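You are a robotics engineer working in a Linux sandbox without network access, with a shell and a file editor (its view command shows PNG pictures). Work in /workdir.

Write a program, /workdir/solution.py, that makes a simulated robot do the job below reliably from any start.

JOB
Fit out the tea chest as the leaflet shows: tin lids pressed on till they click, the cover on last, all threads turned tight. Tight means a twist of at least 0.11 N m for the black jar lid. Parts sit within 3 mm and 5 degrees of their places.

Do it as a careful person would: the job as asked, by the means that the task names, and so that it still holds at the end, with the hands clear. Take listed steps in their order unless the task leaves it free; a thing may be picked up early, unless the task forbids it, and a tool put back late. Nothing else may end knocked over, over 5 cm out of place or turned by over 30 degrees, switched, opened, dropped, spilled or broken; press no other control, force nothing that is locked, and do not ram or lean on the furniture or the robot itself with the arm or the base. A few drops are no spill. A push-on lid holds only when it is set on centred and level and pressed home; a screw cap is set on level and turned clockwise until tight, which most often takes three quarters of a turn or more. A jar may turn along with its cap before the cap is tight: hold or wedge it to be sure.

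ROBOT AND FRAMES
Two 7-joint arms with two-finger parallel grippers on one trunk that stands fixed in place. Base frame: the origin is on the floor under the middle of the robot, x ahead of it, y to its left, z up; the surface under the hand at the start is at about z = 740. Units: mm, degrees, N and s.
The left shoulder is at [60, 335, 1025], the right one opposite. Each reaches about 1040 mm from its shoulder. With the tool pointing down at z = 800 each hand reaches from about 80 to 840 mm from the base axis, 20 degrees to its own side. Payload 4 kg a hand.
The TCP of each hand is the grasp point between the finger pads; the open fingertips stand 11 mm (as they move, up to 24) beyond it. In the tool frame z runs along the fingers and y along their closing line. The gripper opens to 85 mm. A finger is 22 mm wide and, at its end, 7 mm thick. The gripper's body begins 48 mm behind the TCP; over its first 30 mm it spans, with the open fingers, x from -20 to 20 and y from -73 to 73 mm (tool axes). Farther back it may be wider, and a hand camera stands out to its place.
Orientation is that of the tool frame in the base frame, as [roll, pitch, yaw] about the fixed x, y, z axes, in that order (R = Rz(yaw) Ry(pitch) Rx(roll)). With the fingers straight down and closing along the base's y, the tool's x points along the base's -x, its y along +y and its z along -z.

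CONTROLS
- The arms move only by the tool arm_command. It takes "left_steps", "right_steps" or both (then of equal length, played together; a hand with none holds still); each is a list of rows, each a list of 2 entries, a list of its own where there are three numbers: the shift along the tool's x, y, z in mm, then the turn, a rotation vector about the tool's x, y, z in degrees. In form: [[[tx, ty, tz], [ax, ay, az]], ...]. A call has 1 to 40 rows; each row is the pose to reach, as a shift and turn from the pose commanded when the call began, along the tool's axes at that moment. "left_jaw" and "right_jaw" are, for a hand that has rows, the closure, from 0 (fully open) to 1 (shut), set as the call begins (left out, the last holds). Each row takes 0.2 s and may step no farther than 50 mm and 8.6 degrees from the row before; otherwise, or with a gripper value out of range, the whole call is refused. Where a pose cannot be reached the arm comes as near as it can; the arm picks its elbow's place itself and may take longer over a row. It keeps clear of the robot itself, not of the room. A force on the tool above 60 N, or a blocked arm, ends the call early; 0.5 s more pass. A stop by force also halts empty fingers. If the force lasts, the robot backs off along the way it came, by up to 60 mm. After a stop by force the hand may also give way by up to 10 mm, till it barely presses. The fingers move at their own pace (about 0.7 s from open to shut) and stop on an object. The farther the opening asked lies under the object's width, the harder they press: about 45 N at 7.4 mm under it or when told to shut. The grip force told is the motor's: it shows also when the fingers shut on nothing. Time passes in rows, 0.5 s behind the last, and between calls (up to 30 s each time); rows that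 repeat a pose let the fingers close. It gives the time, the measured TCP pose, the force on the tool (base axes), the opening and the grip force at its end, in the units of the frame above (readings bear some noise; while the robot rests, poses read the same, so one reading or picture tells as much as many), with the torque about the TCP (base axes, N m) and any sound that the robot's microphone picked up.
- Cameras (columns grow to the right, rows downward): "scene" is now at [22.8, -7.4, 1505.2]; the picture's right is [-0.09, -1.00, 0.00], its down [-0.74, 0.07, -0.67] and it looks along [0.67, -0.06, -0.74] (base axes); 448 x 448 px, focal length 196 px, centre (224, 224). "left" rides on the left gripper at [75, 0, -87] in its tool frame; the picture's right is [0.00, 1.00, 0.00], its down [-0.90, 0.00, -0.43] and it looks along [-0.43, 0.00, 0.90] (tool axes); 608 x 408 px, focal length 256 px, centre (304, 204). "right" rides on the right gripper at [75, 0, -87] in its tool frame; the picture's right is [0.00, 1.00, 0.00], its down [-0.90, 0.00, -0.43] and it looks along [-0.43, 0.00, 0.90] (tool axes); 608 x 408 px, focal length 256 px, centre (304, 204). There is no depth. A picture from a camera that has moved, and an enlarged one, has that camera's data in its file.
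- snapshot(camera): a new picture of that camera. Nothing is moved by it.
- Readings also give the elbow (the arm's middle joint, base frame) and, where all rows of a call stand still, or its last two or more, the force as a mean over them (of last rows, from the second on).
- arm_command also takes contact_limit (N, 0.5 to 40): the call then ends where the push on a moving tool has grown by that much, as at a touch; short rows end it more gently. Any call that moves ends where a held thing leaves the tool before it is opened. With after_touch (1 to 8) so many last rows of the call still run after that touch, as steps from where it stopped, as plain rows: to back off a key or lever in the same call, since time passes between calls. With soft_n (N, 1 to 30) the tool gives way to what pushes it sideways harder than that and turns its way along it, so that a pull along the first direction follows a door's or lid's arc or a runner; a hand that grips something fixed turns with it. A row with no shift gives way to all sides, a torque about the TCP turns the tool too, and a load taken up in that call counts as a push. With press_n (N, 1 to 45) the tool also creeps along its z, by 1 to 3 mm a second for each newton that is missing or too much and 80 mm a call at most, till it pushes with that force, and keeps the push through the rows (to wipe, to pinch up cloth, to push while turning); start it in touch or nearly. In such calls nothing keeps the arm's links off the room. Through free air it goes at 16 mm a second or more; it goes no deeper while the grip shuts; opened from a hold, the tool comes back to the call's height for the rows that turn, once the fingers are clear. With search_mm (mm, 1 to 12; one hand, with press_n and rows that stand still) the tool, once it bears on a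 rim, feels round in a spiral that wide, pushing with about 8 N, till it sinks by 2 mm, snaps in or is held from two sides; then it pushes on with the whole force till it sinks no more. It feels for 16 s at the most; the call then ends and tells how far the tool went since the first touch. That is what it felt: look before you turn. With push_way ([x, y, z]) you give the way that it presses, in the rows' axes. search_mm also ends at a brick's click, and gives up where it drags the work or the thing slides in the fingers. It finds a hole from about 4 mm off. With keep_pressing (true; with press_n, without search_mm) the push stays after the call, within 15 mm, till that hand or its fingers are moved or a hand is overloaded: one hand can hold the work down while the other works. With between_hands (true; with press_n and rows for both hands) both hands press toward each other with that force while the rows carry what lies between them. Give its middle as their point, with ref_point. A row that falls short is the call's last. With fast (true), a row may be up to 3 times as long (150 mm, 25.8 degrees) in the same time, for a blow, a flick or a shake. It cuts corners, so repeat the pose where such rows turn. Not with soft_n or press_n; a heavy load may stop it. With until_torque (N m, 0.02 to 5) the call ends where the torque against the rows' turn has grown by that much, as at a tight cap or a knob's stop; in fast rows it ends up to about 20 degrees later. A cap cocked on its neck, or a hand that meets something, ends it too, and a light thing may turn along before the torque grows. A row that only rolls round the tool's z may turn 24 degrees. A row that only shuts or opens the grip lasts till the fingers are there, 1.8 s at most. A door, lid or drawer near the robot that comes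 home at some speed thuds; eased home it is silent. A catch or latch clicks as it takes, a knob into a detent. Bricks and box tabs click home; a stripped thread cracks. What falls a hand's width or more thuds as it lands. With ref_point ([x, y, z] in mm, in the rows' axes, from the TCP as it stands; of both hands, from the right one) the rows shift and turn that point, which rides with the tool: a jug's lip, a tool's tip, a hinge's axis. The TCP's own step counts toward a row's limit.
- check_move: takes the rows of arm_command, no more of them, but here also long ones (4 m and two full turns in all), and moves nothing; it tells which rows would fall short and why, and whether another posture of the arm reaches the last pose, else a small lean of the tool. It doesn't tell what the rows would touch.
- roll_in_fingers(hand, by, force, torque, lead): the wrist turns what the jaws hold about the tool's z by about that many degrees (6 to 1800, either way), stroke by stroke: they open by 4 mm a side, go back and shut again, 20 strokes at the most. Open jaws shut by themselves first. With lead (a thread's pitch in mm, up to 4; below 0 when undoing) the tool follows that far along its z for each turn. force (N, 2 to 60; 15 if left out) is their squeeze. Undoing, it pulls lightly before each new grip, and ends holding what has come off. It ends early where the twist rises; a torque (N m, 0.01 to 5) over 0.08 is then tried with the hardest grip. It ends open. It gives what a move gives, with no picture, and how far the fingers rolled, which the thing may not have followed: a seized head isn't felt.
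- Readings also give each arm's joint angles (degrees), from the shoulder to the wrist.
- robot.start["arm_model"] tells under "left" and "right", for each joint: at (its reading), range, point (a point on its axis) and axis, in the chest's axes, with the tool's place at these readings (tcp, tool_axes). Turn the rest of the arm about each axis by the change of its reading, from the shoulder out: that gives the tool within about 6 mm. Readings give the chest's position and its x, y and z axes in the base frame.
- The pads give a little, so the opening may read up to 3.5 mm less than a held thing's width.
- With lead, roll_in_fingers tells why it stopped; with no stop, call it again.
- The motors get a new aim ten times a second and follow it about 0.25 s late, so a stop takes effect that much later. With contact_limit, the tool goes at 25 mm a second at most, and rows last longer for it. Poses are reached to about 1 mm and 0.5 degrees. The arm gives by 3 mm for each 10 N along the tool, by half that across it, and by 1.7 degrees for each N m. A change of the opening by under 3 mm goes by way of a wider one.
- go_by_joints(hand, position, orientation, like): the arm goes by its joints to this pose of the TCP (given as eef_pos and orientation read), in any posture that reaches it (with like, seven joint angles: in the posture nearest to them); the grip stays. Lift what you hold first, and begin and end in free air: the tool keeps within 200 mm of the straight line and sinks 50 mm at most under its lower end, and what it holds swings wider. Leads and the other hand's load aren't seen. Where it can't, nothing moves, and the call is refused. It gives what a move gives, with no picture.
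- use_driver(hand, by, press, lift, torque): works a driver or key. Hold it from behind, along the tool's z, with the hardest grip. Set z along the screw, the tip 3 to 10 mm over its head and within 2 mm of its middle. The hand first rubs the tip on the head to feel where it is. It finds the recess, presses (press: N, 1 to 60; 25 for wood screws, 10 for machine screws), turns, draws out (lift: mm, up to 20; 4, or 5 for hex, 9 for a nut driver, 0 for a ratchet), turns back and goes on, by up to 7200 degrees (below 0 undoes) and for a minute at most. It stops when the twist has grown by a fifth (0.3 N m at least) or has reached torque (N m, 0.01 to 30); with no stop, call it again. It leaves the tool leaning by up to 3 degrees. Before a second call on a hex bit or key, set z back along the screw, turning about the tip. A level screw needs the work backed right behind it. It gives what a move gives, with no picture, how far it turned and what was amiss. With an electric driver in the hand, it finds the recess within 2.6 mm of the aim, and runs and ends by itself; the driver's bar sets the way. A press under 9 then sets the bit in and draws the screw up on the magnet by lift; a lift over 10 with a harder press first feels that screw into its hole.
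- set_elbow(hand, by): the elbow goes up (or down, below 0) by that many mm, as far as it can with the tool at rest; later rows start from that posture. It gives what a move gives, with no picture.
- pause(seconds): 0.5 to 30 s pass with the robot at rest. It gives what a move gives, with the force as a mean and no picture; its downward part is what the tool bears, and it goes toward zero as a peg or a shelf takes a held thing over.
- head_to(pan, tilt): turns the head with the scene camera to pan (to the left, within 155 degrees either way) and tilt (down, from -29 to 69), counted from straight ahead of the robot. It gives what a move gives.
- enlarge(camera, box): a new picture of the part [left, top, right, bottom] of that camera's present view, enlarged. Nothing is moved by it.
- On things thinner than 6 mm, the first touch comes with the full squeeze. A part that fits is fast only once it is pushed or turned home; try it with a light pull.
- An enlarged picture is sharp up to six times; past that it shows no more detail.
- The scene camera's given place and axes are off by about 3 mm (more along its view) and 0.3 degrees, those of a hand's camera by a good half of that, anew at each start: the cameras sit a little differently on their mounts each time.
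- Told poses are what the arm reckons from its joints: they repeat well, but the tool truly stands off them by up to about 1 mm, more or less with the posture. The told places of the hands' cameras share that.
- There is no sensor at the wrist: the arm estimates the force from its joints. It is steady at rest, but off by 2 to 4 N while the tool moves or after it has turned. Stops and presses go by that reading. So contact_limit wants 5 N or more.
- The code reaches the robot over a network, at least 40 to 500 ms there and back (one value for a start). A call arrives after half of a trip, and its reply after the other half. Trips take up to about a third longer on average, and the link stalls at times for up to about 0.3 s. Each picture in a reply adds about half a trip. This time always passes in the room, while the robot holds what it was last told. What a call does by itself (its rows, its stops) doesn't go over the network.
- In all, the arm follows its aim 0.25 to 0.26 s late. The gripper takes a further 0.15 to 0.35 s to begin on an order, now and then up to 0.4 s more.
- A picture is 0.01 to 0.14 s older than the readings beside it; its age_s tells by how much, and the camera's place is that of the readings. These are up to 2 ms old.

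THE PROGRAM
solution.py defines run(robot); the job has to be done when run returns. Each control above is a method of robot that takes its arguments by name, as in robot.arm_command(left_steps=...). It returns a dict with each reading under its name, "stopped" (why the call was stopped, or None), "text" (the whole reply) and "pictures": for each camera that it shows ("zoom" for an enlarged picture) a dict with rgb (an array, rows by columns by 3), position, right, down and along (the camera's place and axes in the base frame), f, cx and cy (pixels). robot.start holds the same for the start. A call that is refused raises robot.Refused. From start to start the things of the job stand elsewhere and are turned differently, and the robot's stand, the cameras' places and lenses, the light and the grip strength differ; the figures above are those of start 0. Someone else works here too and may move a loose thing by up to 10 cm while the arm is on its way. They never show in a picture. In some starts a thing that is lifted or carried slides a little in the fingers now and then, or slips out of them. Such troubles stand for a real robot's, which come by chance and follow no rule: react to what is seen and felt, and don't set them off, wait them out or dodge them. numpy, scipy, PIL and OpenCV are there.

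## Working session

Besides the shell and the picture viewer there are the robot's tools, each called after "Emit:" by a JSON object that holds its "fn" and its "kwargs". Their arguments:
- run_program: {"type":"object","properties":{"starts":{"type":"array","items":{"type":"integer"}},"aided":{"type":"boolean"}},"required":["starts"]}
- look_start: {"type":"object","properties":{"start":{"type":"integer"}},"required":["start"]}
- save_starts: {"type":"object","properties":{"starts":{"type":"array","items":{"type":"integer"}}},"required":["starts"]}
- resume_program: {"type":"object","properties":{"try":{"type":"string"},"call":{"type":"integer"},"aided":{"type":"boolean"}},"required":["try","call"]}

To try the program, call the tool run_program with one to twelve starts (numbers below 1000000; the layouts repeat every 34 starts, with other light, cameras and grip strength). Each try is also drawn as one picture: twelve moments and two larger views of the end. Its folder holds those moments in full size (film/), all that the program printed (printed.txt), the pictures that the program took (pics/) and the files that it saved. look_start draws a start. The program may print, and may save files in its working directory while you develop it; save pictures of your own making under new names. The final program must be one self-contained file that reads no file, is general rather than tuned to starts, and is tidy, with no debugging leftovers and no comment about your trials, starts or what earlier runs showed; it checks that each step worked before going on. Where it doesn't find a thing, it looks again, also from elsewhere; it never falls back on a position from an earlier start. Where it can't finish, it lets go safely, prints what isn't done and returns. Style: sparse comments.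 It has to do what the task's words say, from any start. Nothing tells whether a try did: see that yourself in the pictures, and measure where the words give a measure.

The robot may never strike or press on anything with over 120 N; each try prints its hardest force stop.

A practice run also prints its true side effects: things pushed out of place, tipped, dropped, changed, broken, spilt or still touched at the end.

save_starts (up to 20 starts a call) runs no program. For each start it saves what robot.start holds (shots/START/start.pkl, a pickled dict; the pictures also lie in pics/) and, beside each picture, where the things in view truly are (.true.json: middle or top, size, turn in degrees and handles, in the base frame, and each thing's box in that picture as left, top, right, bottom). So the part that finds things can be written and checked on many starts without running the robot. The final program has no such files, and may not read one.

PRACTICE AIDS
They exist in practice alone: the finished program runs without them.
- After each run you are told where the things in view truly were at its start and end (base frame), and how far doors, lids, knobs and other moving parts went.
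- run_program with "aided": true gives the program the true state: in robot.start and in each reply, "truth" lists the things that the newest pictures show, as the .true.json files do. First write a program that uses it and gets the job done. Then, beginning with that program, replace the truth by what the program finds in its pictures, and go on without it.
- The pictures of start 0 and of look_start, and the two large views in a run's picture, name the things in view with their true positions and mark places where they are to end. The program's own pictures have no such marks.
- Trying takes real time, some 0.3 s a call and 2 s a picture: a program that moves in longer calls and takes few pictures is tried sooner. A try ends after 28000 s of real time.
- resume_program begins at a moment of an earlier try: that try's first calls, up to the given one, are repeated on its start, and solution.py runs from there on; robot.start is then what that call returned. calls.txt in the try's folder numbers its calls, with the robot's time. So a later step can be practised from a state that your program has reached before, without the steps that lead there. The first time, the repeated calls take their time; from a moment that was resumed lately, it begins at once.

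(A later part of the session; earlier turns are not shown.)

```bash
cd /workdir && cat src/h_job.py
```

```text
# ---------------------------------------------------------------- the job

ATTEMPTS = 8


def note(*words):
    pass


class Job(Bench):
    def find_chest(self):
        """Fix the chest with a hand camera, and put the head's error right for the other things."""
        rough = self.chest.pose
        if not self.read_label(self.chest):
            raise Trouble('the front of the chest was not found')
        self.head_error = frame(*(self.chest.pose - rough)[:2, 3])
        for thing in self.parts:
            if thing.pose is not None:
                thing.pose = self.head_error @ thing.pose
                self.fixtures += [(thing.pose, [RACK_SLOT])] * bool(thing.shape.foot)

    def neighbours(self, thing):
        beside = [t for t in self.parts if t.placed and t not in (thing, thing.base) and not t.shape.foot]
        return [t.body for t in beside] + self.fixtures

    def bring(self, thing):
        """Take a thing to its place, by way of a nearer spot where no one grasp serves."""
        for _ in range(3):
            if thing.stands:
                break
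            self.stand_up(thing)
            if not self.examine(thing, thing.pose[:3, 3]):
                raise Lost(thing)
        planner = Planner(self.arms, thing.shape)
        plan = self.plan_home(thing, planner)
        if plan.cost > (200 if thing.shape.foot else 45):
            detour = self.plan_aside(thing, planner)
            if detour.cost + 25 < plan.cost:
                note('DETOUR', thing.name, round(plan.cost, 1), round(detour.cost, 1), detour.goal[:2, 3])
                self.pick(thing, detour)
                self.carry_over(detour.goal)
                self.put_down()
                plan = self.plan_home(thing, planner)
        self.pick(thing, plan)
        self.insert(thing, inv(thing.home) @ plan.goal)

    def plan_home(self, thing, planner):
        if thing.reading and not self.read_label(thing):
            return Plan()
        turns = [0] if thing.shape.label else range(0, 360, thing.shape.period or 15)
        return planner.best(thing.pose, self.bodies(thing), thing.home, self.neighbours(thing), turns)

    def plan_aside(self, thing, planner):
        bodies, best = self.bodies(thing), Plan()
        for spot in self.free_spots(thing):
            if best.cost > 60:
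                plan = planner.best(thing.pose, bodies, spot, bodies, range(0, 360, 30))
                best = plan if plan.cost + 5 < best.cost else best
        return best

    def stand_up(self, thing):
        """Stand a fallen thing on a free spot, from hand to hand if one alone cannot turn it so far."""
        options = [*grasps(thing.shape), *(pinches(thing.shape) if thing.shape is not COVER else ())]
        for grasp, failed in product(options, thing.failed_grips):
            grasp.cost += 20 * same_hold(thing.pose @ grasp.pose, failed)
        planner = Planner(self.arms, thing.shape, options)
        plan = self.plan_aside(thing, planner)
        first, second = planner.relay(thing.pose, self.bodies(thing))
        note('STANDUP', thing.name, round(plan.cost, 1), round(first.cost, 1), round(second.cost, 1))
        if plan.cost > first.cost + 70:
            plan = first
        if plan.arm:
            thing.failed_grips.append(thing.pose @ plan.grasp.pose)
        self.pick(thing, plan)
        self.carry_over(self.hand_over(thing, second) if plan is first else plan.goal)
        self.put_down()
        thing.failed_grips.pop()

    def hand_over(self, thing, plan):
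        """Pass the load to the other hand. Returns where that can set it down."""
        giver, taker, grasp = self.arm, plan.arm, plan.grasp
        self.travel(giver, giver.ready)
        giver.swing_to(plan.goal @ inv(self.held))
        self.check_load()
        tool = giver.pose @ self.held @ grasp.pose
        if distance([(giver.pose, gripper(self.width))], apply(tool, hand_skin(grasp.width))).min() < 2:
            raise Trouble(f'the {thing.name} has slid too far')
        onward = Planner(self.arms, thing.shape).berth(taker, grasp, self.free_spots(thing), self.bodies())
        try:
            taker.swing_to(tool @ frame(z=-BACK))
            taker.move(tool @ frame(z=-50), opening=grasp.width + ROOM, dwell=3)
            taker.move(tool, step=5, contact_limit=10)
            taker.jaws(grasp.width - 10)
            if not taker.holds(grasp.width):
                raise Trouble(f'the {thing.name} did not go from hand to hand')
            self.arm, self.width, self.origin = taker, grasp.width, onward
            self.held = self.seen = inv(grasp.pose)
        finally:
            idle = giver if self.arm is taker else taker
            idle.jaws(idle.opening + ROOM)
            idle.reach_for(idle.aim @ frame(z=-BACK), step=20)
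            idle.swing_to(idle.rest)
        self.travel(taker, taker.ready)
        self.check_load()
        return onward

    def grip(self, thing, plan):
        if not plan.arm:
            raise Trouble(f'no grasp serves for the {thing.name}')
        arm, grasp, self.width = plan.arm, plan.grasp.pose, plan.grasp.width
        note('PLAN', thing.name, round(plan.cost, 1), arm.side, round(lean(thing.pose @ grasp)))
        self.travel(arm, over(raised(thing.pose @ grasp, 45)), self.width + plan.room)
        self.sight(thing, 16, 12 if thing.shape is COVER else 5)
        tool = thing.pose @ grasp
        drop = max(25, TABLE + 95 - tool[2, 3])
        arm.move(raised(tool, drop))
        if arm.lower(drop, 8, 5):
            raise Trouble(f'the fingers met something over the {thing.name}')
        self.sight(thing, 5, 3)
        if norm((thing.pose @ grasp - arm.pose)[:3, 3]) > 1.2:
            arm.settle(thing.pose @ grasp)
        arm.jaws(self.width - 10)
        self.check_grip(thing)
        view = self.look(thing.shape, thing.pose)
        self.sight(thing, 3, 2 if thing.stands else 6, view)
        return view

    def pick(self, thing, plan):
        view = self.grip(thing, plan)
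        self.load, self.held, self.origin = thing, inv(view.tool) @ thing.pose, thing.pose
        self.seen = self.match_load(view, self.held).pose if thing.stands else self.held
        self.lift()
        self.check_load()

    def lift(self):
        rise = CARRY - self.load.shape.underside(self.arm.aim @ self.held)
        self.arm.move(raised(self.arm.aim, max(0, rise)), step=15)

    def check_grip(self, thing):
        if not self.arm.holds(self.width):
            raise Trouble(f'the {thing.name} is not in the fingers')

    def match_load(self, view, seen):
        """Find the load in the fingers, given its last seen pose in the tool frame."""
        def model(eye):
            edges = edge_model(self.load.shape, eye)
            edges[2] *= lean(view.tool) < STEEP     # contrasts hold only against the table
            return edges

        pivot = view.tool @ frame(z=16)
        search, doubt = np.array([[6, 0, 6, 0, 6, 0], [3, .3, 2, .2, 4, .5]])
        found = align([view], model, view.tool @ seen, pivot, 0 * search, doubt, self.bodies())
        for pitch in (0, 12, -12, 24, -24):
            if found.share < (0.8 if pitch else 0.88):
                start = pivot @ twist([0, 0, 0, 0, pitch, 0]) @ frame(z=-16) @ seen
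                other = align([view], model, start, pivot, search, doubt, self.bodies())
                found = other if other.share > found.share + 0.1 else found
        return replace(found, pose=inv(view.tool) @ found.pose)

    def check_load(self):
        """See that the thing is still held, and whether it has slid in the fingers."""
        thing = self.load
        self.check_grip(thing)
        found = self.match_load(self.look(thing.shape, self.arm.pose @ self.held), self.seen)
        if not found:
            raise Trouble(f'the {thing.name} sits askew in the fingers')
        slide = found.pose @ inv(self.seen)
        if (abs(untwist(frame(z=-16) @ slide @ frame(z=16))) > [0.8, 1, 1.2, 2, 1.5, 2]).any():
            note('SLID', thing.name, untwist(frame(z=-16) @ slide @ frame(z=16)).round(1))
            self.held, self.seen = slide @ self.held, found.pose

    def let_go(self):
        self.load = None
        self.arm.jaws(self.width + RELEASE)
        self.withdraw()

    def withdraw(self):
        self.arm.move(raised(self.arm.aim, 30), step=12)
        self.arm.move(raised(self.arm.aim, 35), opening=FULL_OPENING, dwell=2)

    def carry_over(self, place):
        self.travel(self.arm, raised(place, CARRY - TABLE) @ inv(self.held))
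        self.check_load()
        self.arm.move(raised(place, 70) @ inv(self.held))

    def put_down(self):
        """Lower the load till it rests, and leave it there."""
        arm, thing = self.arm, self.load
        arm.lower(thing.shape.underside(arm.aim @ self.held) - TABLE + 8, 7)
        self.check_grip(thing)
        thing.pose = rested(thing.shape, arm.pose @ self.held)
        self.let_go()

    def line_up(self, thing, turn):
        """Bring the load just over its seat, by sight."""
        arm, base = self.arm, thing.base
        seated = thing.home @ turn @ inv(self.held)
        cost = Planner(self.arms, thing.shape).coster(thing.home, 0, self.neighbours(thing), slack=6)
        if cost(arm, seated, self.width) == math.inf:
            raise Trouble(f'the {thing.name} has slid too far')
        self.travel(arm, aside(raised(seated, CARRY - thing.home[2, 3]), 0 if base is self.chest else -38))
        self.check_load()
        self.sight(self.chest, 10, 4, self.look())
        if base is self.chest:
            arm.move(raised(thing.home @ turn, thing.entry + 10) @ inv(self.held), step=15, dwell=1)
            self.refine(base, 1.5, 1, self.look())
        else:
            self.sight(base, 4, 4)

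    def insert(self, thing, turn):
        arm = self.arm
        for nudge in ((0, 0), (0, 0), (0.8, 0.8), (-0.8, -0.8)):
            self.line_up(thing, turn)
            start = raised(thing.home @ frame(*nudge) @ turn, thing.entry + 4)
            if thing.base is not self.chest:
                arm.glide([(raised(start, up) @ inv(self.held), 0) for up in (10, 5)], step=15, dwell=1)
            arm.settle(start @ inv(self.held))
            arm.sounds = ''
            touched = arm.lower(thing.entry + 10 - thing.play, 8, 3)
            if thing.fixing == 'push' or not (touched or arm.heard_snap):
                self.check_load()
            self.check_grip(thing)
            reached = arm.pose @ self.held
            note('LOWERED', thing.name, np.round(untwist(inv(thing.home @ turn) @ reached), 1))
            if (reached - thing.home)[2, 3] < thing.play + (4 if thing.fixing else 2.5) and tilt(reached) < 4:
                break
            self.lift()
            self.check_load()
        else:
            raise Trouble(f'the {thing.name} does not go in')
        thing.pose, thing.placed = frame(*reached[:2, 3], thing.home[2, 3], heading(reached)), True
        if thing.shape.radius < PITCH / 2 and (arm.heard_snap or not thing.fixing):
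            self.centre(thing)
        thing.fast = arm.heard_snap or not thing.fixing
        self.let_go()

    def centre(self, thing):
        """Slide a held part, and the tin or jar that it is fixed on, to the middle of its cell."""
        turn = wrap(heading(thing.ideal) - heading(thing.pose), thing.shape.period) if thing.shape.period else 0
        goal = frame(*thing.ideal[:3, 3], heading(thing.pose) + turn)
        if apart(goal, thing.pose) > 0.5 or abs(turn) > 1:
            self.arm.move(goal @ inv(thing.pose) @ self.arm.aim)
            thing.pose = goal
        if thing.fixing:
            thing.base.pose = frame(*thing.base.home[:3, 3], heading(thing.base.pose))

    def press(self, thing):
        """Press on a lid till it snaps, or on a divider till it is flush."""
        arm, top = self.arm, thing.shape.height
        opening = min(20, thing.shape.width - 8)
        tool = rigid(arm.aim[:3, :3], apply(thing.home, [0, 0, top])) @ frame(z=-fingertip(opening))
        tool = raised(tool, 11 * math.sin(math.radians(lean(tool))))
        arm.sounds = ''
        arm.move(raised(tool, 40), opening=opening, dwell=3)
        for force in (8, 20, 35):
            arm.move(raised(tool, thing.play + 8), step=12)
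            arm.lower(thing.play + 14 + force / 3, force, 3)
            proud = (arm.pose - tool)[2, 3]
            note('PRESSED', thing.name, round(proud, 1))
            thing.fast = proud < 2 if thing.fixing == 'push' else arm.heard_snap or force > 30 and proud < 0.5
            if thing.fast:
                break
        self.withdraw()
        if not thing.fast:
            thing.placed, thing.dropped = False, thing.home[:3, 3]
            raise Trouble(f'the {thing.name} does not go home')

    def screw(self, cap):
        """Turn the cap tight, with the square jar wedged in its cell, and set the jar straight again."""
        around = self.neighbours(cap)
        self.grip(cap, Planner(self.arms, CAP, grasps(CAP, [0])).best(cap.pose, around, cap.pose, around, [-90], 8))
        checkpoint(self, 'screw')
        arm, rolled, stiff = self.arm, 0, False
        while not stiff and rolled < 1200:
            angle, stiff = arm.roll_load(540)
            rolled += max(angle, 100)
        cap.fast = stiff and rolled > 240
        if not cap.fast:
            if stiff:
                arm.roll_load(-rolled - 60)
            cap.placed, cap.dropped = False, cap.home[:3, 3]
            raise Trouble(f'the {cap.name} does not take the thread')
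        arm.jaws(CAP.width - 10)
        for turn in (4, -7):
            arm.play([arm.aim @ frame(yaw=turn * share) for share in np.linspace(0.2, 1, 5)])
            note('TORQUE', arm.read('torque'))
        self.refine(self.chest, 6, 8, self.look())
        cap.pose = frame(*arm.pose[:2, 3], cap.home[2, 3])
        self.refine(cap, 4, 0)
        self.centre(cap)
        self.let_go()

    def confirm(self, thing):
        """See that a thing is in its place. Returns whether it sits true."""
        if thing.shape is not COVER:
            self.sight(self.chest, 8, 8 if thing.shape is CAP else 3)
        if thing.fixing == 'snap' and thing.fast:
            thing.pose = thing.home
        elif not self.refine(thing, 4, 6 if thing.shape is JAR else 3) and not (thing.fixing and thing.fast):
            raise Lost(thing)
        note('RESULT', thing.name, np.round(untwist(inv(thing.ideal) @ thing.pose), 1))
        turn = wrap(heading(thing.ideal) - heading(thing.pose), thing.shape.period or 1)
        return apart(thing.pose, thing.ideal) < 1.7 and abs(turn) < 3

    def straighten(self, thing):
        """Take hold of a part that stands loose in its cell, and set it in the middle."""
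        around = self.neighbours(thing)
        plan = Planner(self.arms, thing.shape).best(thing.pose, around, thing.pose, around, [0], 8)
        if plan.arm and not thing.fixing and thing.shape.radius < PITCH * 0.6:
            note('STRAIGHTEN', thing.name)
            self.grip(thing, plan)
            self.refine(self.chest, 2, 1, self.look())
            self.centre(thing)
            self.let_go()

    def recover(self):
        """Put back what is in the fingers and get the hand clear."""
        arm, thing = self.arm, self.load
        if thing and arm.holds(self.width):
            with suppress(Trouble, self.robot.Refused):
                self.lift()
                self.carry_over(self.origin)
            self.check_grip(thing)
            thing.dropped = arm.pose[:3, 3]
            self.put_down()
        elif arm:
            if thing:
                thing.dropped, self.load = arm.pose[:3, 3], None
            arm.jaws(arm.opening + 10)
            arm.reach_for(over(arm.aim), step=15)

    def at_home(self, thing):
        """Whether a thing has fallen into its place. One with a label still has to come out again."""
        thing.pose, thing.placed, thing.reading = thing.home, True, None
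        self.travel(*self.viewpoint(thing), FULL_OPENING)
        found = self.match(thing, 4, 6)
        thing.pose = found.pose if found.share > 0.65 else None
        thing.placed = thing.pose is not None and not thing.shape.label
        thing.fast = thing.placed and not thing.fixing
        return thing.pose is not None

    def track_down(self, thing, surveys):
        """Examine the spots where a thing may be. If that finds nothing, go by the survey."""
        surveyed, home = (thing.pose, thing.reading), thing.home[:3, 3]
        spots = [] if thing.pose is None else [thing.pose[:3, 3]]
        spots += [*islice(self.traces(thing, surveys), 4), home]
        if thing.dropped is not None:
            spots.append(thing.dropped)
            costs = np.arange(len(spots)) + norm((spots - thing.dropped)[:, :2], axis=1) / 70
            spots = [spots[k] for k in np.argsort(costs)]
            if thing.shape.loops and norm((thing.dropped - home)[:2]) < 60 and self.at_home(thing):
                return
        for k, spot in enumerate(spots):
            with suppress(Trouble):
                if all(norm((spot - other)[:2]) > 35 for other in spots[:k]) and self.examine(thing, spot):
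                    return
        thing.pose, thing.reading = surveyed
        if thing.pose is None:
            raise Lost(thing)

    def locate(self, thing, attempt):
        """Find a thing again: standing on the table, in its place, or wherever it may have fallen."""
        surveys = self.survey(closely=attempt > 2 and thing.pose is None, afresh=attempt % 4 == 3)
        if self.chest.reading:
            self.find_chest()
        if thing.placed:
            self.travel(*self.viewpoint(thing), FULL_OPENING)
            self.confirm(thing)
        elif thing.pose is None or thing.dropped is not None or attempt > 1:
            self.track_down(thing, surveys)

    def fit(self, thing):
        for attempt in range(ATTEMPTS):
            try:
                if attempt:
                    self.recover()
                    checkpoint(self, f'{thing.name} {attempt}')
                if attempt or thing.pose is None:
                    self.locate(thing, attempt)
                if not thing.placed:
                    self.bring(thing)
                if thing.fixing == 'screw' and not thing.fast:
                    thing.pose[2, 3] = thing.home[2, 3] + thing.play
                    self.screw(thing)
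                elif thing.fixing and not thing.fast:
                    self.press(thing)
                if not self.confirm(thing):
                    self.straighten(thing)
                    self.confirm(thing)
                return
            except Lost as lost:
                last = lost
                if lost.thing is thing:
                    thing.pose, thing.placed, thing.fast = None, False, False
                self.chest_moved = lost.thing is self.chest
            except (Trouble, self.robot.Refused) as trouble:
                last = trouble
        raise Trouble(last)

    def run(self):
        try:
            for self.arm, camera in self.cameras.items():
                self.park()
                camera.calibrate()
            self.steps()
        except (Trouble, self.robot.Refused) as trouble:
            print(f'Stopped: {trouble}. Not done:', ', '.join(t.name for t in self.parts if not t.fast))
            for step in (self.recover, self.park):
                with suppress(Trouble, self.robot.Refused):
                    step()

    def steps(self):
        for thing in self.parts:
            if not thing.placed:
                checkpoint(self, thing.name)
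                self.fit(thing)
        self.park()


def run(robot):
    Job(robot).run()
```

```bash
cd /workdir && cat src/f_plan.py src/g_bench.py
```

```text
# ---------------------------------------------------------------- planning

CRUISE = TABLE + 125        # of an empty hand's TCP
CARRY = TABLE + 88          # of a carried thing's underside
MEETING = (500, 0, TABLE + 230)
LEANS = (0, 5, -5, 10, -10, 15, -15, 20, -20, 25, -25, 30, -30, 35, -35, 40, -40, 46, -46, 52, -52)
ROOM, RELEASE = 14, 6       # how much wider than a part the fingers go to take it and to leave it


@dataclass(eq=False)
class Grasp:
    pose: np.ndarray            # of the tool in the part's frame
    width: float
    cost: float = 0


@dataclass
class Plan:
    cost: float = math.inf
    arm: Arm = None
    grasp: Grasp = None
    goal: np.ndarray = None     # where the part is to be left
    room: float = ROOM


def grasps(shape, leans=LEANS):
    """The ways to take a part by its top."""
    low, high = shape.grip
    for angle, side in product(leans, shape.sides):
        beyond = ((high - low) / 2 - 9 * math.sin(math.radians(abs(angle)))) / math.cos(math.radians(angle))
        pose = frame(z=(low + high) / 2) @ tool_pose(side, angle) @ frame(z=beyond - fingertip(shape.width))
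        yield Grasp(pose, shape.width)


def pinches(shape):
    """The ways to take a fallen part from any side: across its body or across its ends."""
    body = shape.blocks[0]
    spans = [(frame(z=body.high / 2, yaw=side), 2 * body.b, 0) for side in shape.sides]
    spans += [(twist([0, 0, shape.height / 2, angle, 0, 0]), shape.height, 10) for angle in (90, -90)]
    shifts = (-48, 48) if body.a > 60 else (0,)
    for (span, width, cost), x, angle, beyond in product(spans, shifts, range(0, 360, 15), (10, 5, 2)):
        if width + ROOM < FULL_OPENING:
            pose = frame(x) @ span @ tool_pose(0, angle) @ frame(z=beyond - fingertip(width))
            yield Grasp(pose, width, cost + 10 - beyond)


def same_hold(tool, other):
    tips = apply(tool, [0, 0, 15]) - apply(other, [0, 0, 15])
    return norm(tips) < 15 and abs(tool[:3, 1] @ other[:3, 1]) > 0.85 and tool[:3, 2] @ other[:3, 2] > 0.9


def over(tool):
    return raised(tool, max(0, CRUISE - tool[2, 3]))


def aside(tool, way):
    """The pose shifted level toward its camera's side."""
    return frame(*way * unit(tool[:2, 0])) @ tool


class Planner:
    """Chooses grasps that an arm can reach and that keep the hand clear of what stands round."""

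    def __init__(self, arms, shape, options=None):
        self.arms, self.shape, self.options = arms, shape, list(options or grasps(shape))

    def coster(self, place, room, bodies, slack=0):
        near = [body for body in bodies if distance([body], place[:3, 3]) < 260]
        rise = CARRY - self.shape.underside(place)

        def cost(arm, tool, width):
            strain = max(arm.strain(tool, slack), arm.strain(over(raised(tool, rise)), slack))
            if strain == math.inf or apply(tool, hand_skin(width))[:, 2].min() < TABLE + 1:
                return math.inf
            gap = distance(near, apply(tool, np.r_[hand_skin(width + room), fingertips(width)])).min()
            return strain + 40 / gap if gap > 0.8 else math.inf
        return cost

    def ranked(self, *places):
        """The grasps that don't lean too far at any of the places, with their costs, the cheapest first."""
        leans = [(max(lean(place @ grasp.pose) for place in places), grasp) for grasp in self.options]
        return sorted(((angle + grasp.cost, grasp) for angle, grasp in leans if angle < 56), key=lambda pair: pair[0])

    def best(self, start, bodies, goal, neighbours, turns, room=ROOM):
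        taking, leaving = self.coster(start, room, bodies), self.coster(goal, RELEASE, neighbours)
        best = Plan()
        for (price, grasp), arm in product(self.ranked(start, goal), self.arms):
            if price >= best.cost:
                break
            first = start @ grasp.pose
            price += taking(arm, first, grasp.width) + arm.effort(first)
            for end in (goal @ frame(yaw=turn) for turn in turns if price < best.cost):
                cost = price + abs(arm.winding(end @ grasp.pose) - arm.winding(first)) / 60
                if cost < best.cost:
                    cost += leaving(arm, end @ grasp.pose, grasp.width)
                if cost < best.cost:
                    best = Plan(cost, arm, grasp, end, room)
        return best

    def berth(self, arm, grasp, spots, bodies):
        """The pose at one of the spots in which an arm can best leave a part that it holds."""
        for spot in spots:
            cost = self.coster(spot, RELEASE, bodies)
            costs = {turn: cost(arm, spot @ frame(yaw=turn) @ grasp.pose, grasp.width) for turn in range(0, 360, 30)}
            if min(costs.values()) < math.inf:
                return spot @ frame(yaw=min(costs, key=costs.get))
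        raise Trouble('no free spot is in reach')

    def relay(self, start, bodies):
        """Plans for one hand to take a fallen part and hold it out, and for the other to take it by its top."""
        taking = self.coster(start, ROOM, bodies)
        firsts = [Plan(price + taking(arm, start @ grasp.pose, grasp.width), arm, grasp)
                  for (price, grasp), arm in product(self.ranked(start), self.arms)]
        for first in sorted((plan for plan in firsts if plan.cost < math.inf), key=lambda plan: plan.cost):
            second = min(self.meetings(first), key=lambda plan: plan.cost, default=Plan())
            if second.cost < math.inf:
                return first, second
        return Plan(), Plan()

    def meetings(self, first):
        taker = next(arm for arm in self.arms if arm is not first.arm)
        hand = [(first.grasp.pose, gripper(first.grasp.width + ROOM))]
        tools = [frame(*MEETING) @ tool_pose(*angles) for angles in grid(range(0, 360, 30), range(-90, 91, 45))]
        tools = [tool for tool in tools if taker.offer(tool) < math.inf]
        for grasp in grasps(self.shape, (0, 25, -25)):
            gap = distance(hand, apply(grasp.pose, hand_skin(grasp.width + ROOM))).min()
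            for tool in tools if gap > 5 else ():
                place = tool @ inv(grasp.pose)
                cost = lean(grasp.pose) + 150 / gap + taker.offer(tool) + first.arm.offer(place @ first.grasp.pose)
                yield Plan(cost, taker, grasp, place)


# ---------------------------------------------------------------- keeping track of the table

class Bench:
    """Knows where the things are, and moves the hands about to see them."""

    def __init__(self, robot):
        self.robot = robot
        self.arms = [Arm(robot, side) for side in ('left', 'right')]
        self.cameras = {arm: HandCamera(arm) for arm in self.arms}
        self.chest, self.parts = kit()
        self.area = None            # the spots where things can stand
        self.fixtures = []          # the leaflet, the dividers' rack, and fences that keep the hands off the room
        self.head_error = frame()
        self.arm = None             # the arm at work; the other rests
        self.load = None            # the thing in its fingers
        self.width = 0              # of what the fingers hold
        self.held = None            # that thing's pose in the tool frame
        self.seen = None            # the same, as the camera last made it out
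        self.origin = None          # where it can be put back
        self.chest_moved = False

    def bodies(self, *left_out):
        things = [t for t in (self.chest, *self.parts) if t.pose is not None and t not in (self.load, *left_out)]
        return [t.body for t in things] + self.fixtures

    def travel(self, arm, goal, opening=None):
        if self.arm not in (None, arm):
            self.park()
        self.arm = arm
        if lean(arm.aim) > STEEP:
            arm.swing_to(arm.ready)
        start, skin = over(arm.aim), hand_skin(FULL_OPENING)
        if self.load:
            start, skin = arm.aim, np.r_[skin, apply(self.held, self.load.shape.skin)]
        turn, routes = arm.turn_to(goal), []
        for out, back in ((0, 0), (100, 0), (0, 100), (100, 100), (200, 0), (0, 200), (200, 200)):
            legs = [(start, 0), (frame(-out) @ start, 0), (frame(-back) @ goal, turn), (goal, 0)]
            poses = sweep(legs[1][0], *legs[2], np.linspace(0, 1, 25)[1:-1])
            gap = distance(self.fixtures, np.array([apply(pose, skin) for pose in poses])).min()
            stretch, bend, roll = np.array([arm.posture(pose) for pose in poses]).T
            awkward = max(0, 280 - stretch.min(), stretch.max() - REACH - 4, 10 - bend.min(), bend.max() - 114,
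                          abs(roll).max() - 178, 12 - min(map(arm.swing, poses)))
            routes.append((max(0, 20 - gap) * 3 + awkward + (out + back) / 100, legs))
        if not arm.glide(min(routes, key=lambda route: route[0])[1], opening=opening, dwell=1):
            raise Trouble(f'the {arm.side} arm did not get through')

    def park(self):
        if self.arm:
            self.travel(self.arm, self.arm.rest, FULL_OPENING)
            self.arm.unwind()
        self.arm = None

    def close_views(self):
        for arm, (x, y) in product(self.arms, ((690, 380), (630, 90))):
            self.travel(arm, frame(x, y * arm.sign, 1000) @ tool_pose(180), FULL_OPENING)
            yield self.look()

    def survey(self, closely=False, afresh=False):
        """Find all loose things with the head and, if asked, with the hands; at first where they last stood."""
        self.park()
        view = panorama(self.robot)
        view.eye += self.head_error[:3, 3]
        surveys = [Survey(view)]
        if self.area is None:
            self.map_table(surveys[0])
        if closely:
            surveys += [Survey(close, self.bodies()) for close in self.close_views()]

        def find(shape, least, area):
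            pose, rating = max((survey.find(shape, area) for survey in surveys), key=lambda found: found[1])
            if rating > least:
                note('FOUND', pose[:2, 3].round(), round(heading(pose)), round(rating, 2))
                return pose

        def explain(*things):
            for survey in surveys:
                survey.explain(np.concatenate([apply(t.pose, t.shape.skin) for t in things]))

        loose = sorted((t for t in self.parts if not t.placed), key=lambda t: t.shape in (CAP, STRAINER))
        fresh = loose + [self.chest] * (self.chest.pose is None)
        if self.chest.pose is None or self.chest_moved:
            pose = find(CHEST, 0.36, self.area)
            if pose is None:
                raise Lost(self.chest)
            if self.chest.pose is None:
                self.chest.pose = pose
            self.shift(self.chest, pose @ frame(yaw=180 * (pose[:3, 0] @ self.chest.pose[:3, 0] < 0)))
            self.chest_moved = False
        explain(self.chest, *(t for t in self.parts if t.placed))
        searches = [(t, 0.5, norm(SPOTS[..., :2] - t.pose[:2, 3], axis=2) < 12)
                    for t in loose if t.pose is not None and t.dropped is None and not afresh]
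        searches += [(t, least, self.area) for least, t in product((0.7, 0.36), loose)]
        for thing in loose:
            thing.pose = None
        for thing, least, area in searches:
            if thing.pose is None:
                thing.pose = find(thing.shape, least, area)
                if thing.pose is not None:
                    explain(thing)
        for thing in fresh:
            if thing.shape.label and thing.pose is not None:
                thing.reading = LabelReading(thing.shape.label)
                thing.reading.add(view, thing.pose, self.bodies(thing), 0.25)
        return surveys

    def map_table(self, survey):
        area = survey.table_top()
        foot, rating = survey.find(LEAFLET, area)
        if rating < 0.4:
            raise Trouble('the table with the leaflet is not in sight')
        self.area = area & (distance([(foot, [Block(300, 210, 0, 9, x=300)])], SPOTS) > 18)
        low, high = SPOTS[area].min(0) - 105, SPOTS[area].max(0) + 105
        self.fixtures = [(foot @ twist([0, 0, 0, 0, 30, 0]), [Block(30, 216, 0, 305, x=22)]),
                         (frame(), [Block(2000, 500, 0, 2000, y=y) for y in (low[1] - 500, high[1] + 500)])]

    def look(self, shape=None, pose=None, margin=10):
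        if shape is None:
            return self.cameras[self.arm].look()
        return self.cameras[self.arm].look((apply(pose, shape.skin)[:, None] + circle(margin, 0, 4)).reshape(-1, 3))

    def shift(self, thing, pose):
        """Take a new pose for a thing; what is fitted to it goes along."""
        change = pose @ inv(thing.pose)
        for other in [thing] + [t for t in self.parts if t.placed and thing in (self.chest, t.base)]:
            other.pose = change @ other.pose

    def match(self, thing, reach, turn, view=None):
        """Find a thing within reach and turn of its pose; the chest is sought with all it holds."""
        view = view or self.look(thing.shape, thing.pose, reach + 3)
        group = [thing] + [t for t in self.parts if t.placed and thing is self.chest]
        members = [(inv(thing.pose) @ t.pose, t.looks) for t in group]
        load = [(view.tool @ self.held, self.load.shape.blocks)] if self.load else []
        turn *= bool(thing.shape.period or 1 < tilt(thing.pose) < 179)
        return match_level(view, members, thing.pose, reach, turn, self.bodies(*group) + load)

    def refine(self, thing, reach, turn, view=None):
        found = self.match(thing, reach, turn, view)
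        found.share += 0.08 * (apart(found.pose, thing.pose) < reach / 4)   # it is just where it should be
        if found:
            self.shift(thing, found.pose)
        return bool(found)

    def sight(self, thing, reach, turn, view=None):
        if not self.refine(thing, reach, turn, view):
            raise Lost(thing)

    def viewpoint(self, thing, eyes=None):
        """The arm and the pose for a look at a thing: at its label if that is sought, and away from earlier eyes."""
        skin, bodies = hand_skin(FULL_OPENING), self.bodies()
        far = 0 if eyes is None else 30
        place = frame(*thing.pose[:2, 3], CRUISE + thing.shape.radius / 3 + far)
        worths = {yaw: thing.reading.worth(tool_pose(yaw - heading(thing.pose))[:3, 0]) if thing.reading else 0
                  for yaw in range(0, 360, 15)}
        options = []
        for arm, yaw, pitch in product(self.arms, worths, LEANS):
            pose = aside(place @ tool_pose(yaw, pitch), 35 + thing.shape.radius / 2)
            novelty = min([200] + [apart(pose @ MOUNT, eye) for eye in eyes or ()])
            cost = arm.strain(pose) + abs(pitch) / 2 + arm.effort(pose) - novelty / 3
            options.append((cost - 40 * worths[yaw] / (max(worths.values()) + 1e-6), arm, pose))
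        for cost, arm, pose in sorted(options, key=lambda option: option[0]):
            if cost < math.inf and distance(bodies, apply(pose, skin)).min() > 15:
                return arm, pose
        raise Trouble(f'the {thing.name} is out of reach')

    def read_label(self, thing):
        """Look round a thing for its label, and turn its frame to agree. Returns whether it was found."""
        for reach in (26, 8, 8):
            self.travel(*self.viewpoint(thing), FULL_OPENING)
            view = self.look(thing.shape, thing.pose, reach + 3)
            self.sight(thing, reach, min(20, 25 * reach / thing.shape.radius), view)
            thing.reading.add(view, thing.pose, self.bodies(thing))
            note('LABEL', thing.name, round(wrap(heading(thing.pose) + thing.reading.way)), thing.reading.likely.sum())
            if thing.reading.sure:
                thing.pose, thing.reading = thing.pose @ frame(yaw=thing.reading.way), None
                return True
        thing.reading = LabelReading(thing.shape.label)
        return False

    def traces(self, thing, surveys):
        """The spots where a thing's paint shows that nothing else accounts for, the likeliest first."""
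        paint = thing.shape.paint
        alike = [t.body for t in self.parts if t.shape.paint == paint and t.pose is not None and t is not thing]
        apart_from_alike = (distance(alike, SPOTS + [0, 0, 20]) / 45).clip(0, 1) ** 2
        score = self.area * np.max([s.share(s.maps[paint], 15, 36) + s.share(s.plain[paint], 40, 36) * apart_from_alike
                                    for s in surveys], 0)
        if thing.dropped is not None:
            score /= 1 + norm(SPOTS - thing.dropped, axis=2) / 500
        while score.max() > 0.2:
            spot = SPOTS.reshape(-1, 3)[score.argmax()]
            score[norm(SPOTS - spot, axis=2) < 45 + thing.shape.radius] = 0
            yield spot

    def examine(self, thing, spot):
        """Look for a thing round a spot from three sides, however it may lie. Returns whether it is there."""
        shape, bodies, surveys, views = thing.shape, self.bodies(thing), [], []
        middles, thing.reading = [frame(*spot[:2], TABLE + 35)], None
        while middles and len(views) < 3:
            thing.pose = frame(*middles[0][:3, 3] - shape.middle)
            self.travel(*self.viewpoint(thing, [view.pose for view in views]), FULL_OPENING)
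            surveys.append(Survey(self.look(), bodies))
            middles = tumbled(surveys, shape, middles[0][:3, 3], bodies)
            views += [self.look(shape, middle @ frame(*-shape.middle), 25) for middle in middles[:1]]
        found = match_fallen(views, shape, middles, bodies)
        note('EXAMINED', thing.name, spot[:2].round(), len(middles), round(found.share, 2), found.count, found.pose is not None and (apply(found.pose, [0, 0, shape.height / 2]).round(1), round(tilt(found.pose))))
        thing.pose = rested(shape, found.pose) if found else None
        if found and shape.label:
            thing.reading = LabelReading(shape.label)
        return bool(found)

    def free_spots(self, thing):
        """A few poses on the bare table, those with room round them and in easy reach first."""
        radius = thing.shape.radius
        spots = SPOTS[ndimage.binary_erosion(self.area, iterations=int(radius / 6) + 1)][::5]
        cramped = (max(90, radius + 20) - distance(self.bodies(thing), spots + [0, 0, 5])).clip(0)
        cost = norm(spots[:, :2] - [500, thing.pose[1, 3].clip(-120, 120)], axis=1) + 20 * cramped
        for _ in range(3):
            spot = spots[cost.argmin()]
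            cost[norm(spots - spot, axis=1) < 100] = math.inf
            yield frame(*spot)
```

```bash
cd /workdir && cat src/b_parts.py; ls runs/035_start85 runs/035_start85/film
```

```text
# ---------------------------------------------------------------- the parts
# A part's frame has its origin under its middle; in their places, labels face the chest's -y.

# Ranges of hue, saturation and brightness, with the table's colour taken for white.
PAINTS = {
    'table': ((-200, 200), (-1, .07), (.5, 1.35)),
    'yellow': ((49, 70), (.33, 9), (.15, 9)),
    'blue': ((220, 265), (.22, 9), (.15, 9)),
    'red': ((-10, 14), (.35, 9), (.15, 9)),
    'green': ((118, 165), (.22, 9), (.15, 9)),
    'brass': ((43, 64), (.4, 9), (.2, 9)),
    'honey': ((28, 45), (.62, 9), (.4, 9)),
    'dark wood': ((10, 35), (.36, 9), (0, 1.15)),
    'glazed wood': ((-20, 35), (.14, 9), (0, 1.15)),
    'pale wood': ((30, 48), (.25, .66), (.65, 9)),
    'tea': ((22, 72), (.11, .42), (.25, .95)),
    'white': ((-75, 25), (.05, .26), (1.05, 9)),
    'grey': ((-85, 20), (.05, .28), (.2, 9)),
    'black': ((-200, 200), (-1, .36), (0, .55)),
}

# How red, green and blue change across an edge, from its outside to its inside.
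ANY = (0, 0, 0)
BRIGHTER = (.33, .33, .33)
DARKER = (-.33, -.33, -.33)
REDDER = (1, -.6, -.4)
PALE_WOOD = (.7, .5, -.3)
HONEY = (.5, 0, -1)
HUES = {'yellow': (.7, .5, -.9), 'blue': (-.8, -.2, 1), 'red': REDDER, 'green': (-.8, 1.2, -.4)}


@dataclass(frozen=True, eq=False)
class Patch:
    """Points that show a paint (or, if absent is set, anything else) to an eye that they face."""
    paint: str
    points: np.ndarray
    normals: np.ndarray
    absent: bool = False


def face(paint, *points):
    points = np.concatenate(points)
    return Patch(paint, points, np.tile([0.0, 0, 1], (len(points), 1)))


def wall(paint, *outlines, absent=False):
    points, ways = np.concatenate([beads(outline, 14) for outline in outlines], 1)
    return Patch(paint, points, np.cross(ways, [0, 0, 1]), absent)


def surround(a, b, top, radius=0.0, paint='table', gap=5):
    below, above = (oblong(a + gap, b + gap, z, radius and radius + gap) for z in (0, top))
    return wall(paint, below, above[::-1], absent=paint != 'table')


def disc(paint, radius, z):
    return face(paint, circle(radius, z, 14), circle(radius / 2, z, 6))


@dataclass(frozen=True, eq=False)
class Label:
    outline: np.ndarray     # of the wall that bears it
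    half_angle: float
    heights: tuple          # on the label
    beside: tuple           # heights of bare wall
    step: int               # between the ways that it may face


@dataclass(frozen=True, eq=False)
class Shape:
    blocks: tuple
    patches: tuple
    loops: tuple = ()       # sharp edges, as (polyline that is anticlockwise where it shows, contrast)
    marks: tuple = ()       # more of them, which tell which way up it has fallen
    hull: tuple = ()        # (points, contrast) of a convex silhouette
    label: Label = None
    period: int = 0         # the turn that leaves its form the same; 0 if any does
    foot: float = 0         # its height over the table before it is fitted
    width: float = 0        # between the fingers
    grip: tuple = (0, 0)    # the band of heights that the pads cover
    sides: tuple = tuple(range(0, 360, 15))

    @cached_property
    def skin(self):
        return np.concatenate([block.skin() for block in self.blocks])

    @property
    def height(self):
        return self.skin[:, 2].max()

    @property
    def radius(self):
        return norm(self.skin[:, :2], axis=1).max()

    @property
    def paint(self):
        return self.patches[0].paint

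    @property
    def coat(self):
        """The paint that covers most of it."""
        return max((p for p in self.patches if p.paint != 'table'), key=lambda p: len(p.points)).paint

    @property
    def middle(self):
        return np.array([0, 0, self.hull[0][:, 2].max() / 2])

    def underside(self, pose):
        return apply(pose, self.skin)[:, 2].min()


def window(a, b, middle, side):
    """An upright rectangle that faces one side along y."""
    return oblong(a, b, 0)[::-np.sign(side), [0, 2, 1]] + middle


def divider_shape(half, tops, notches):
    board = grid(np.linspace(3 - half, half - 3, 12), [0], (14, 25, 36))
    ends = [face('pale wood', grid([side * (half - 7), side * (half - 14)], [0], (26, 34))) for side in (-1, 1)]
    return Shape((Block(half, 4, 0, 38),),
                 (face('pale wood', board), *ends, surround(half, 4, 38, paint='pale wood', gap=3)),
                 loops=tuple((oblong(a, 4.05, 38) + [x, 0, 0], PALE_WOOD) for x, a in tops),
                 marks=tuple((window(4.4, 9.5, [x, y, z], y), DARKER) for x, z in notches for y in (-4, 4)),
                 hull=(np.r_[oblong(half, 4.05, 0), oblong(half, 4.05, 38)], PALE_WOOD),
                 period=180, foot=8, width=8, grip=(20, 38), sides=(0, 180))


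def tin_shape(colour):
    body = wall(colour, *(circle(24, z, 18) for z in (5, 12, 18, 46)))
    return Shape((drum(25, 0, 50), drum(22, 50, 61)), (body, disc('tea', 16, 60), surround(25, 25, 58, 25)),
                 loops=((circle(20.1, 61), DARKER),),
                 marks=((circle(24.8, 49.5)[::-1], HUES[colour]), (circle(21.5, 50), np.negative(HUES[colour]))),
                 hull=(np.r_[circle(24.85, 1.2), circle(24.8, 49.5), circle(21, 60.7)], ANY),
                 label=Label(circle(25, 0, 180), 57, (25, 39), (17, 46), 1), width=50, grip=(40, 50),
                 sides=tuple(np.arange(7.5, 360, 15)))  # on the flats of its wall, or it would roll in the fingers


def lid_shape(colour):
    outline = np.r_[circle(25.15, 0.3), circle(25.15, 13), circle(24.55, 14.4), circle(23.2, 15)]
    patches = disc(colour, 22, 15), wall(colour, circle(24, 3, 18)), surround(25, 25, 15, 25)
    return Shape((drum(25.5, 0, 15),), patches, marks=((circle(23.1, 0)[::-1], DARKER),),
                 hull=(outline, HUES[colour]), width=50.5, grip=(3, 14))


LEAFLET = Shape(
    (Block(5, 210, 0, 20),),
    (face('white', grid([3], np.linspace(-205, 205, 40), [6]), grid([30], (-206, 206), [52])),
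     face('table', grid([-9], np.linspace(-205, 205, 40), [0])),
     face('table', grid([3], (-220, 220), [6]), grid([30], (-220, 220), [52]))))
CHEST = Shape(
    (Block(101, 70, 0, 10), *walls(101, 70, 12, 40), *walls(93.5, 62.5, 4, 48)),
    (wall('dark wood', oblong(100, 69, 5), oblong(100, 69, 35)),
     face('dark wood', beads(oblong(97, 66, 41), 14)[0]), surround(101, 70, 44)),
    loops=((oblong(90, 59, 48), DARKER), (oblong(89, 58, 10), ANY),
           *((window(4.4, 18, [x, y, 28], -y), ANY) for x in (-31, 31) for y in (-58, 58))),
    hull=(np.concatenate([oblong(b + 31, b, z) for b, z in ((69.6, 0), (69.6, 40), (63.6, 46), (62.3, 48))]), REDDER),
    label=Label(oblong(101, 70, 0), 26, (14, 27), (5, 35), 180), period=180)
LONG_DIVIDER = divider_shape(92, ((-64.3, 27.7), (0, 25.3), (64.3, 27.7)), ((-31, 28.5), (31, 28.5)))
SHORT_DIVIDER = divider_shape(61, ((0, 61),), ((0, 9.5),))
JAR = Shape(
    (Block(25, 25, 0, 49, 4), drum(18, 49, 61)),
    (wall('honey', *(oblong(23, 23, z) for z in (3, 9, 40, 46))), disc('honey', 10, 58), surround(25, 25, 52)),
    loops=((circle(15.4, 61), HONEY),), marks=((circle(17, 60.5), ANY), (circle(17, 60.5)[::-1], ANY)),
    hull=(np.concatenate([oblong(20 + r, 20 + r, z, r) for r, rise in ((4.5, 4.5), (4.1, 2.6), (2.9, 1))
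                          for z in (rise, 49 - rise)]), (.7, 0, -.7)),
    label=Label(oblong(25, 25, 0), 34, (16, 32), (8, 41), 90),
    period=90, width=50, grip=(40, 49), sides=(0, 90, 180, 270))
CAP = Shape(
    (drum(22, 0, 14),), (disc('black', 19, 14), wall('black', circle(21, 3, 18)), surround(23, 23, 14, 23)),
    loops=((circle(21.55, 13.8), ANY),), marks=((circle(18.6, 0)[::-1], DARKER),),
    hull=(np.r_[circle(21.6, 0), circle(21.5, 13.8)], ANY), width=44, grip=(4, 14))
CUP = Shape(
    (drum(25, 0, 50),),
    (wall('grey', *(circle(23, z, 18) for z in (8, 25))), face('white', circle(22, 48, 18)),
     wall('white', circle(24, 42, 18)), surround(25, 25, 50, 25)),
    loops=((circle(22.1, 50), DARKER), (circle(24.8, 49.8), BRIGHTER)),
    hull=(np.r_[circle(25, 1.8), circle(24.8, 49.8)], ANY), width=50, grip=(40, 50))
STRAINER = Shape(
    (drum(20, 0, 33), drum(24.5, 33, 45)),
    (wall('grey', *(circle(19, z, 18) for z in (8, 20, 32))), disc('grey', 20, 45), surround(24, 24, 45, 24)),
    loops=((circle(21.45, 45), ANY), (circle(24.3, 45), ANY)),
    hull=(np.r_[circle(19.6, 4.4), circle(24.3, 33), circle(24.3, 45)], ANY), width=49, grip=(35, 45))
COVER = Shape(
    (*walls(101, 70, 5, 42), drum(11, 40, 69)),
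    (disc('brass', 6, 66), wall('glazed wood', oblong(100, 69, 5), oblong(100, 69, 34)),
     face('glazed wood', beads(oblong(98, 67, 36), 14)[0]), surround(101, 70, 42)),
    loops=((circle(10.5, 68.6), (.6, .4, -.6)),), hull=(np.r_[oblong(101, 70, 0), oblong(101, 70, 40)], REDDER),
    period=180, width=24, grip=(50, 69))

RACK_SLOT = Block(52, 24, -8, 8)
FLOOR, RIM, PITCH = 10, 48, 62


@dataclass(eq=False)
class Thing:
    name: str
    shape: Shape
    base: 'Thing' = None        # what it is put into or onto
    seat: np.ndarray = None     # its final pose in the frame of its base
    entry: float = 0            # how far over its seat it first can touch
    fixing: str = None
    play: float = 0             # how far over its seat it rests till it is fixed
    pose: np.ndarray = None
    reading: object = None      # of its label, till the pose has been turned to agree with it
    placed: bool = False
    fast: bool = False
    dropped: np.ndarray = None  # where it last left the fingers, if that was by mishap
    failed_grips: list = field(default_factory=list)

    @property
    def body(self):
        return self.pose, self.shape.blocks

    @property
    def looks(self):
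        """Down in the chest, a thing that has sharp edges is known by them alone."""
        sunk = self.placed and self.shape.loops and self.shape is not COVER
        return replace(self.shape, hull=()) if sunk else self.shape

    @property
    def home(self):
        return self.base.pose @ self.seat

    @property
    def ideal(self):
        """Its home if its base, too, stood just right."""
        return self.base.ideal @ self.seat if self.base else self.pose

    @property
    def stands(self):
        return tilt(self.pose) < 1 and self.pose[2, 3] < TABLE + self.shape.foot + 1


def kit():
    """The chest and its parts, in the leaflet's order."""
    def cell(column, row):
        return frame(column * PITCH, row * PITCH / 2, FLOOR)

    chest = Thing('tea chest', CHEST)
    depth = RIM - FLOOR
    jar = Thing('honey jar', JAR, chest, cell(0, -1), depth)
    cup = Thing('drip cup', CUP, chest, cell(1, -1), depth)
    cells = {'yellow': cell(-1, -1), 'blue': cell(1, 1), 'red': cell(0, 1), 'green': cell(-1, 1)}
    tins = {colour: Thing(f'{colour} tin', tin_shape(colour), chest, seat, depth) for colour, seat in cells.items()}
    return chest, [
        Thing('long divider', LONG_DIVIDER, chest, frame(z=FLOOR), depth),
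        Thing('left short divider', SHORT_DIVIDER, chest, frame(-PITCH / 2, 0, FLOOR, 90), depth, 'push', 18),
        Thing('right short divider', SHORT_DIVIDER, chest, frame(PITCH / 2, 0, FLOOR, 90), depth, 'push', 18),
        jar,
        cup,
        Thing('black jar lid', CAP, jar, frame(z=50.7), 10.3, 'screw', 3),
        Thing('strainer', STRAINER, cup, frame(z=18), 32),
        *tins.values(),
        *(Thing(f'{colour} lid', lid_shape(colour), tin, frame(z=50), 11, 'snap', 1.5)
          for colour, tin in tins.items()),
        Thing('cover', COVER, chest, frame(z=40), 8),
    ]


runs/035_start85:
calls.txt
dev.pkl
film
film.png
log.txt
pics
printed.txt
solution.py

runs/035_start85/film:
00_0s.png
01_45s.png
02_94s.png
03_135s.png
04_184s.png
05_306s.png
06_455s.png
07_689s.png
08_761s.png
09_879s.png
10_1062s.png
11_1132s.png
```

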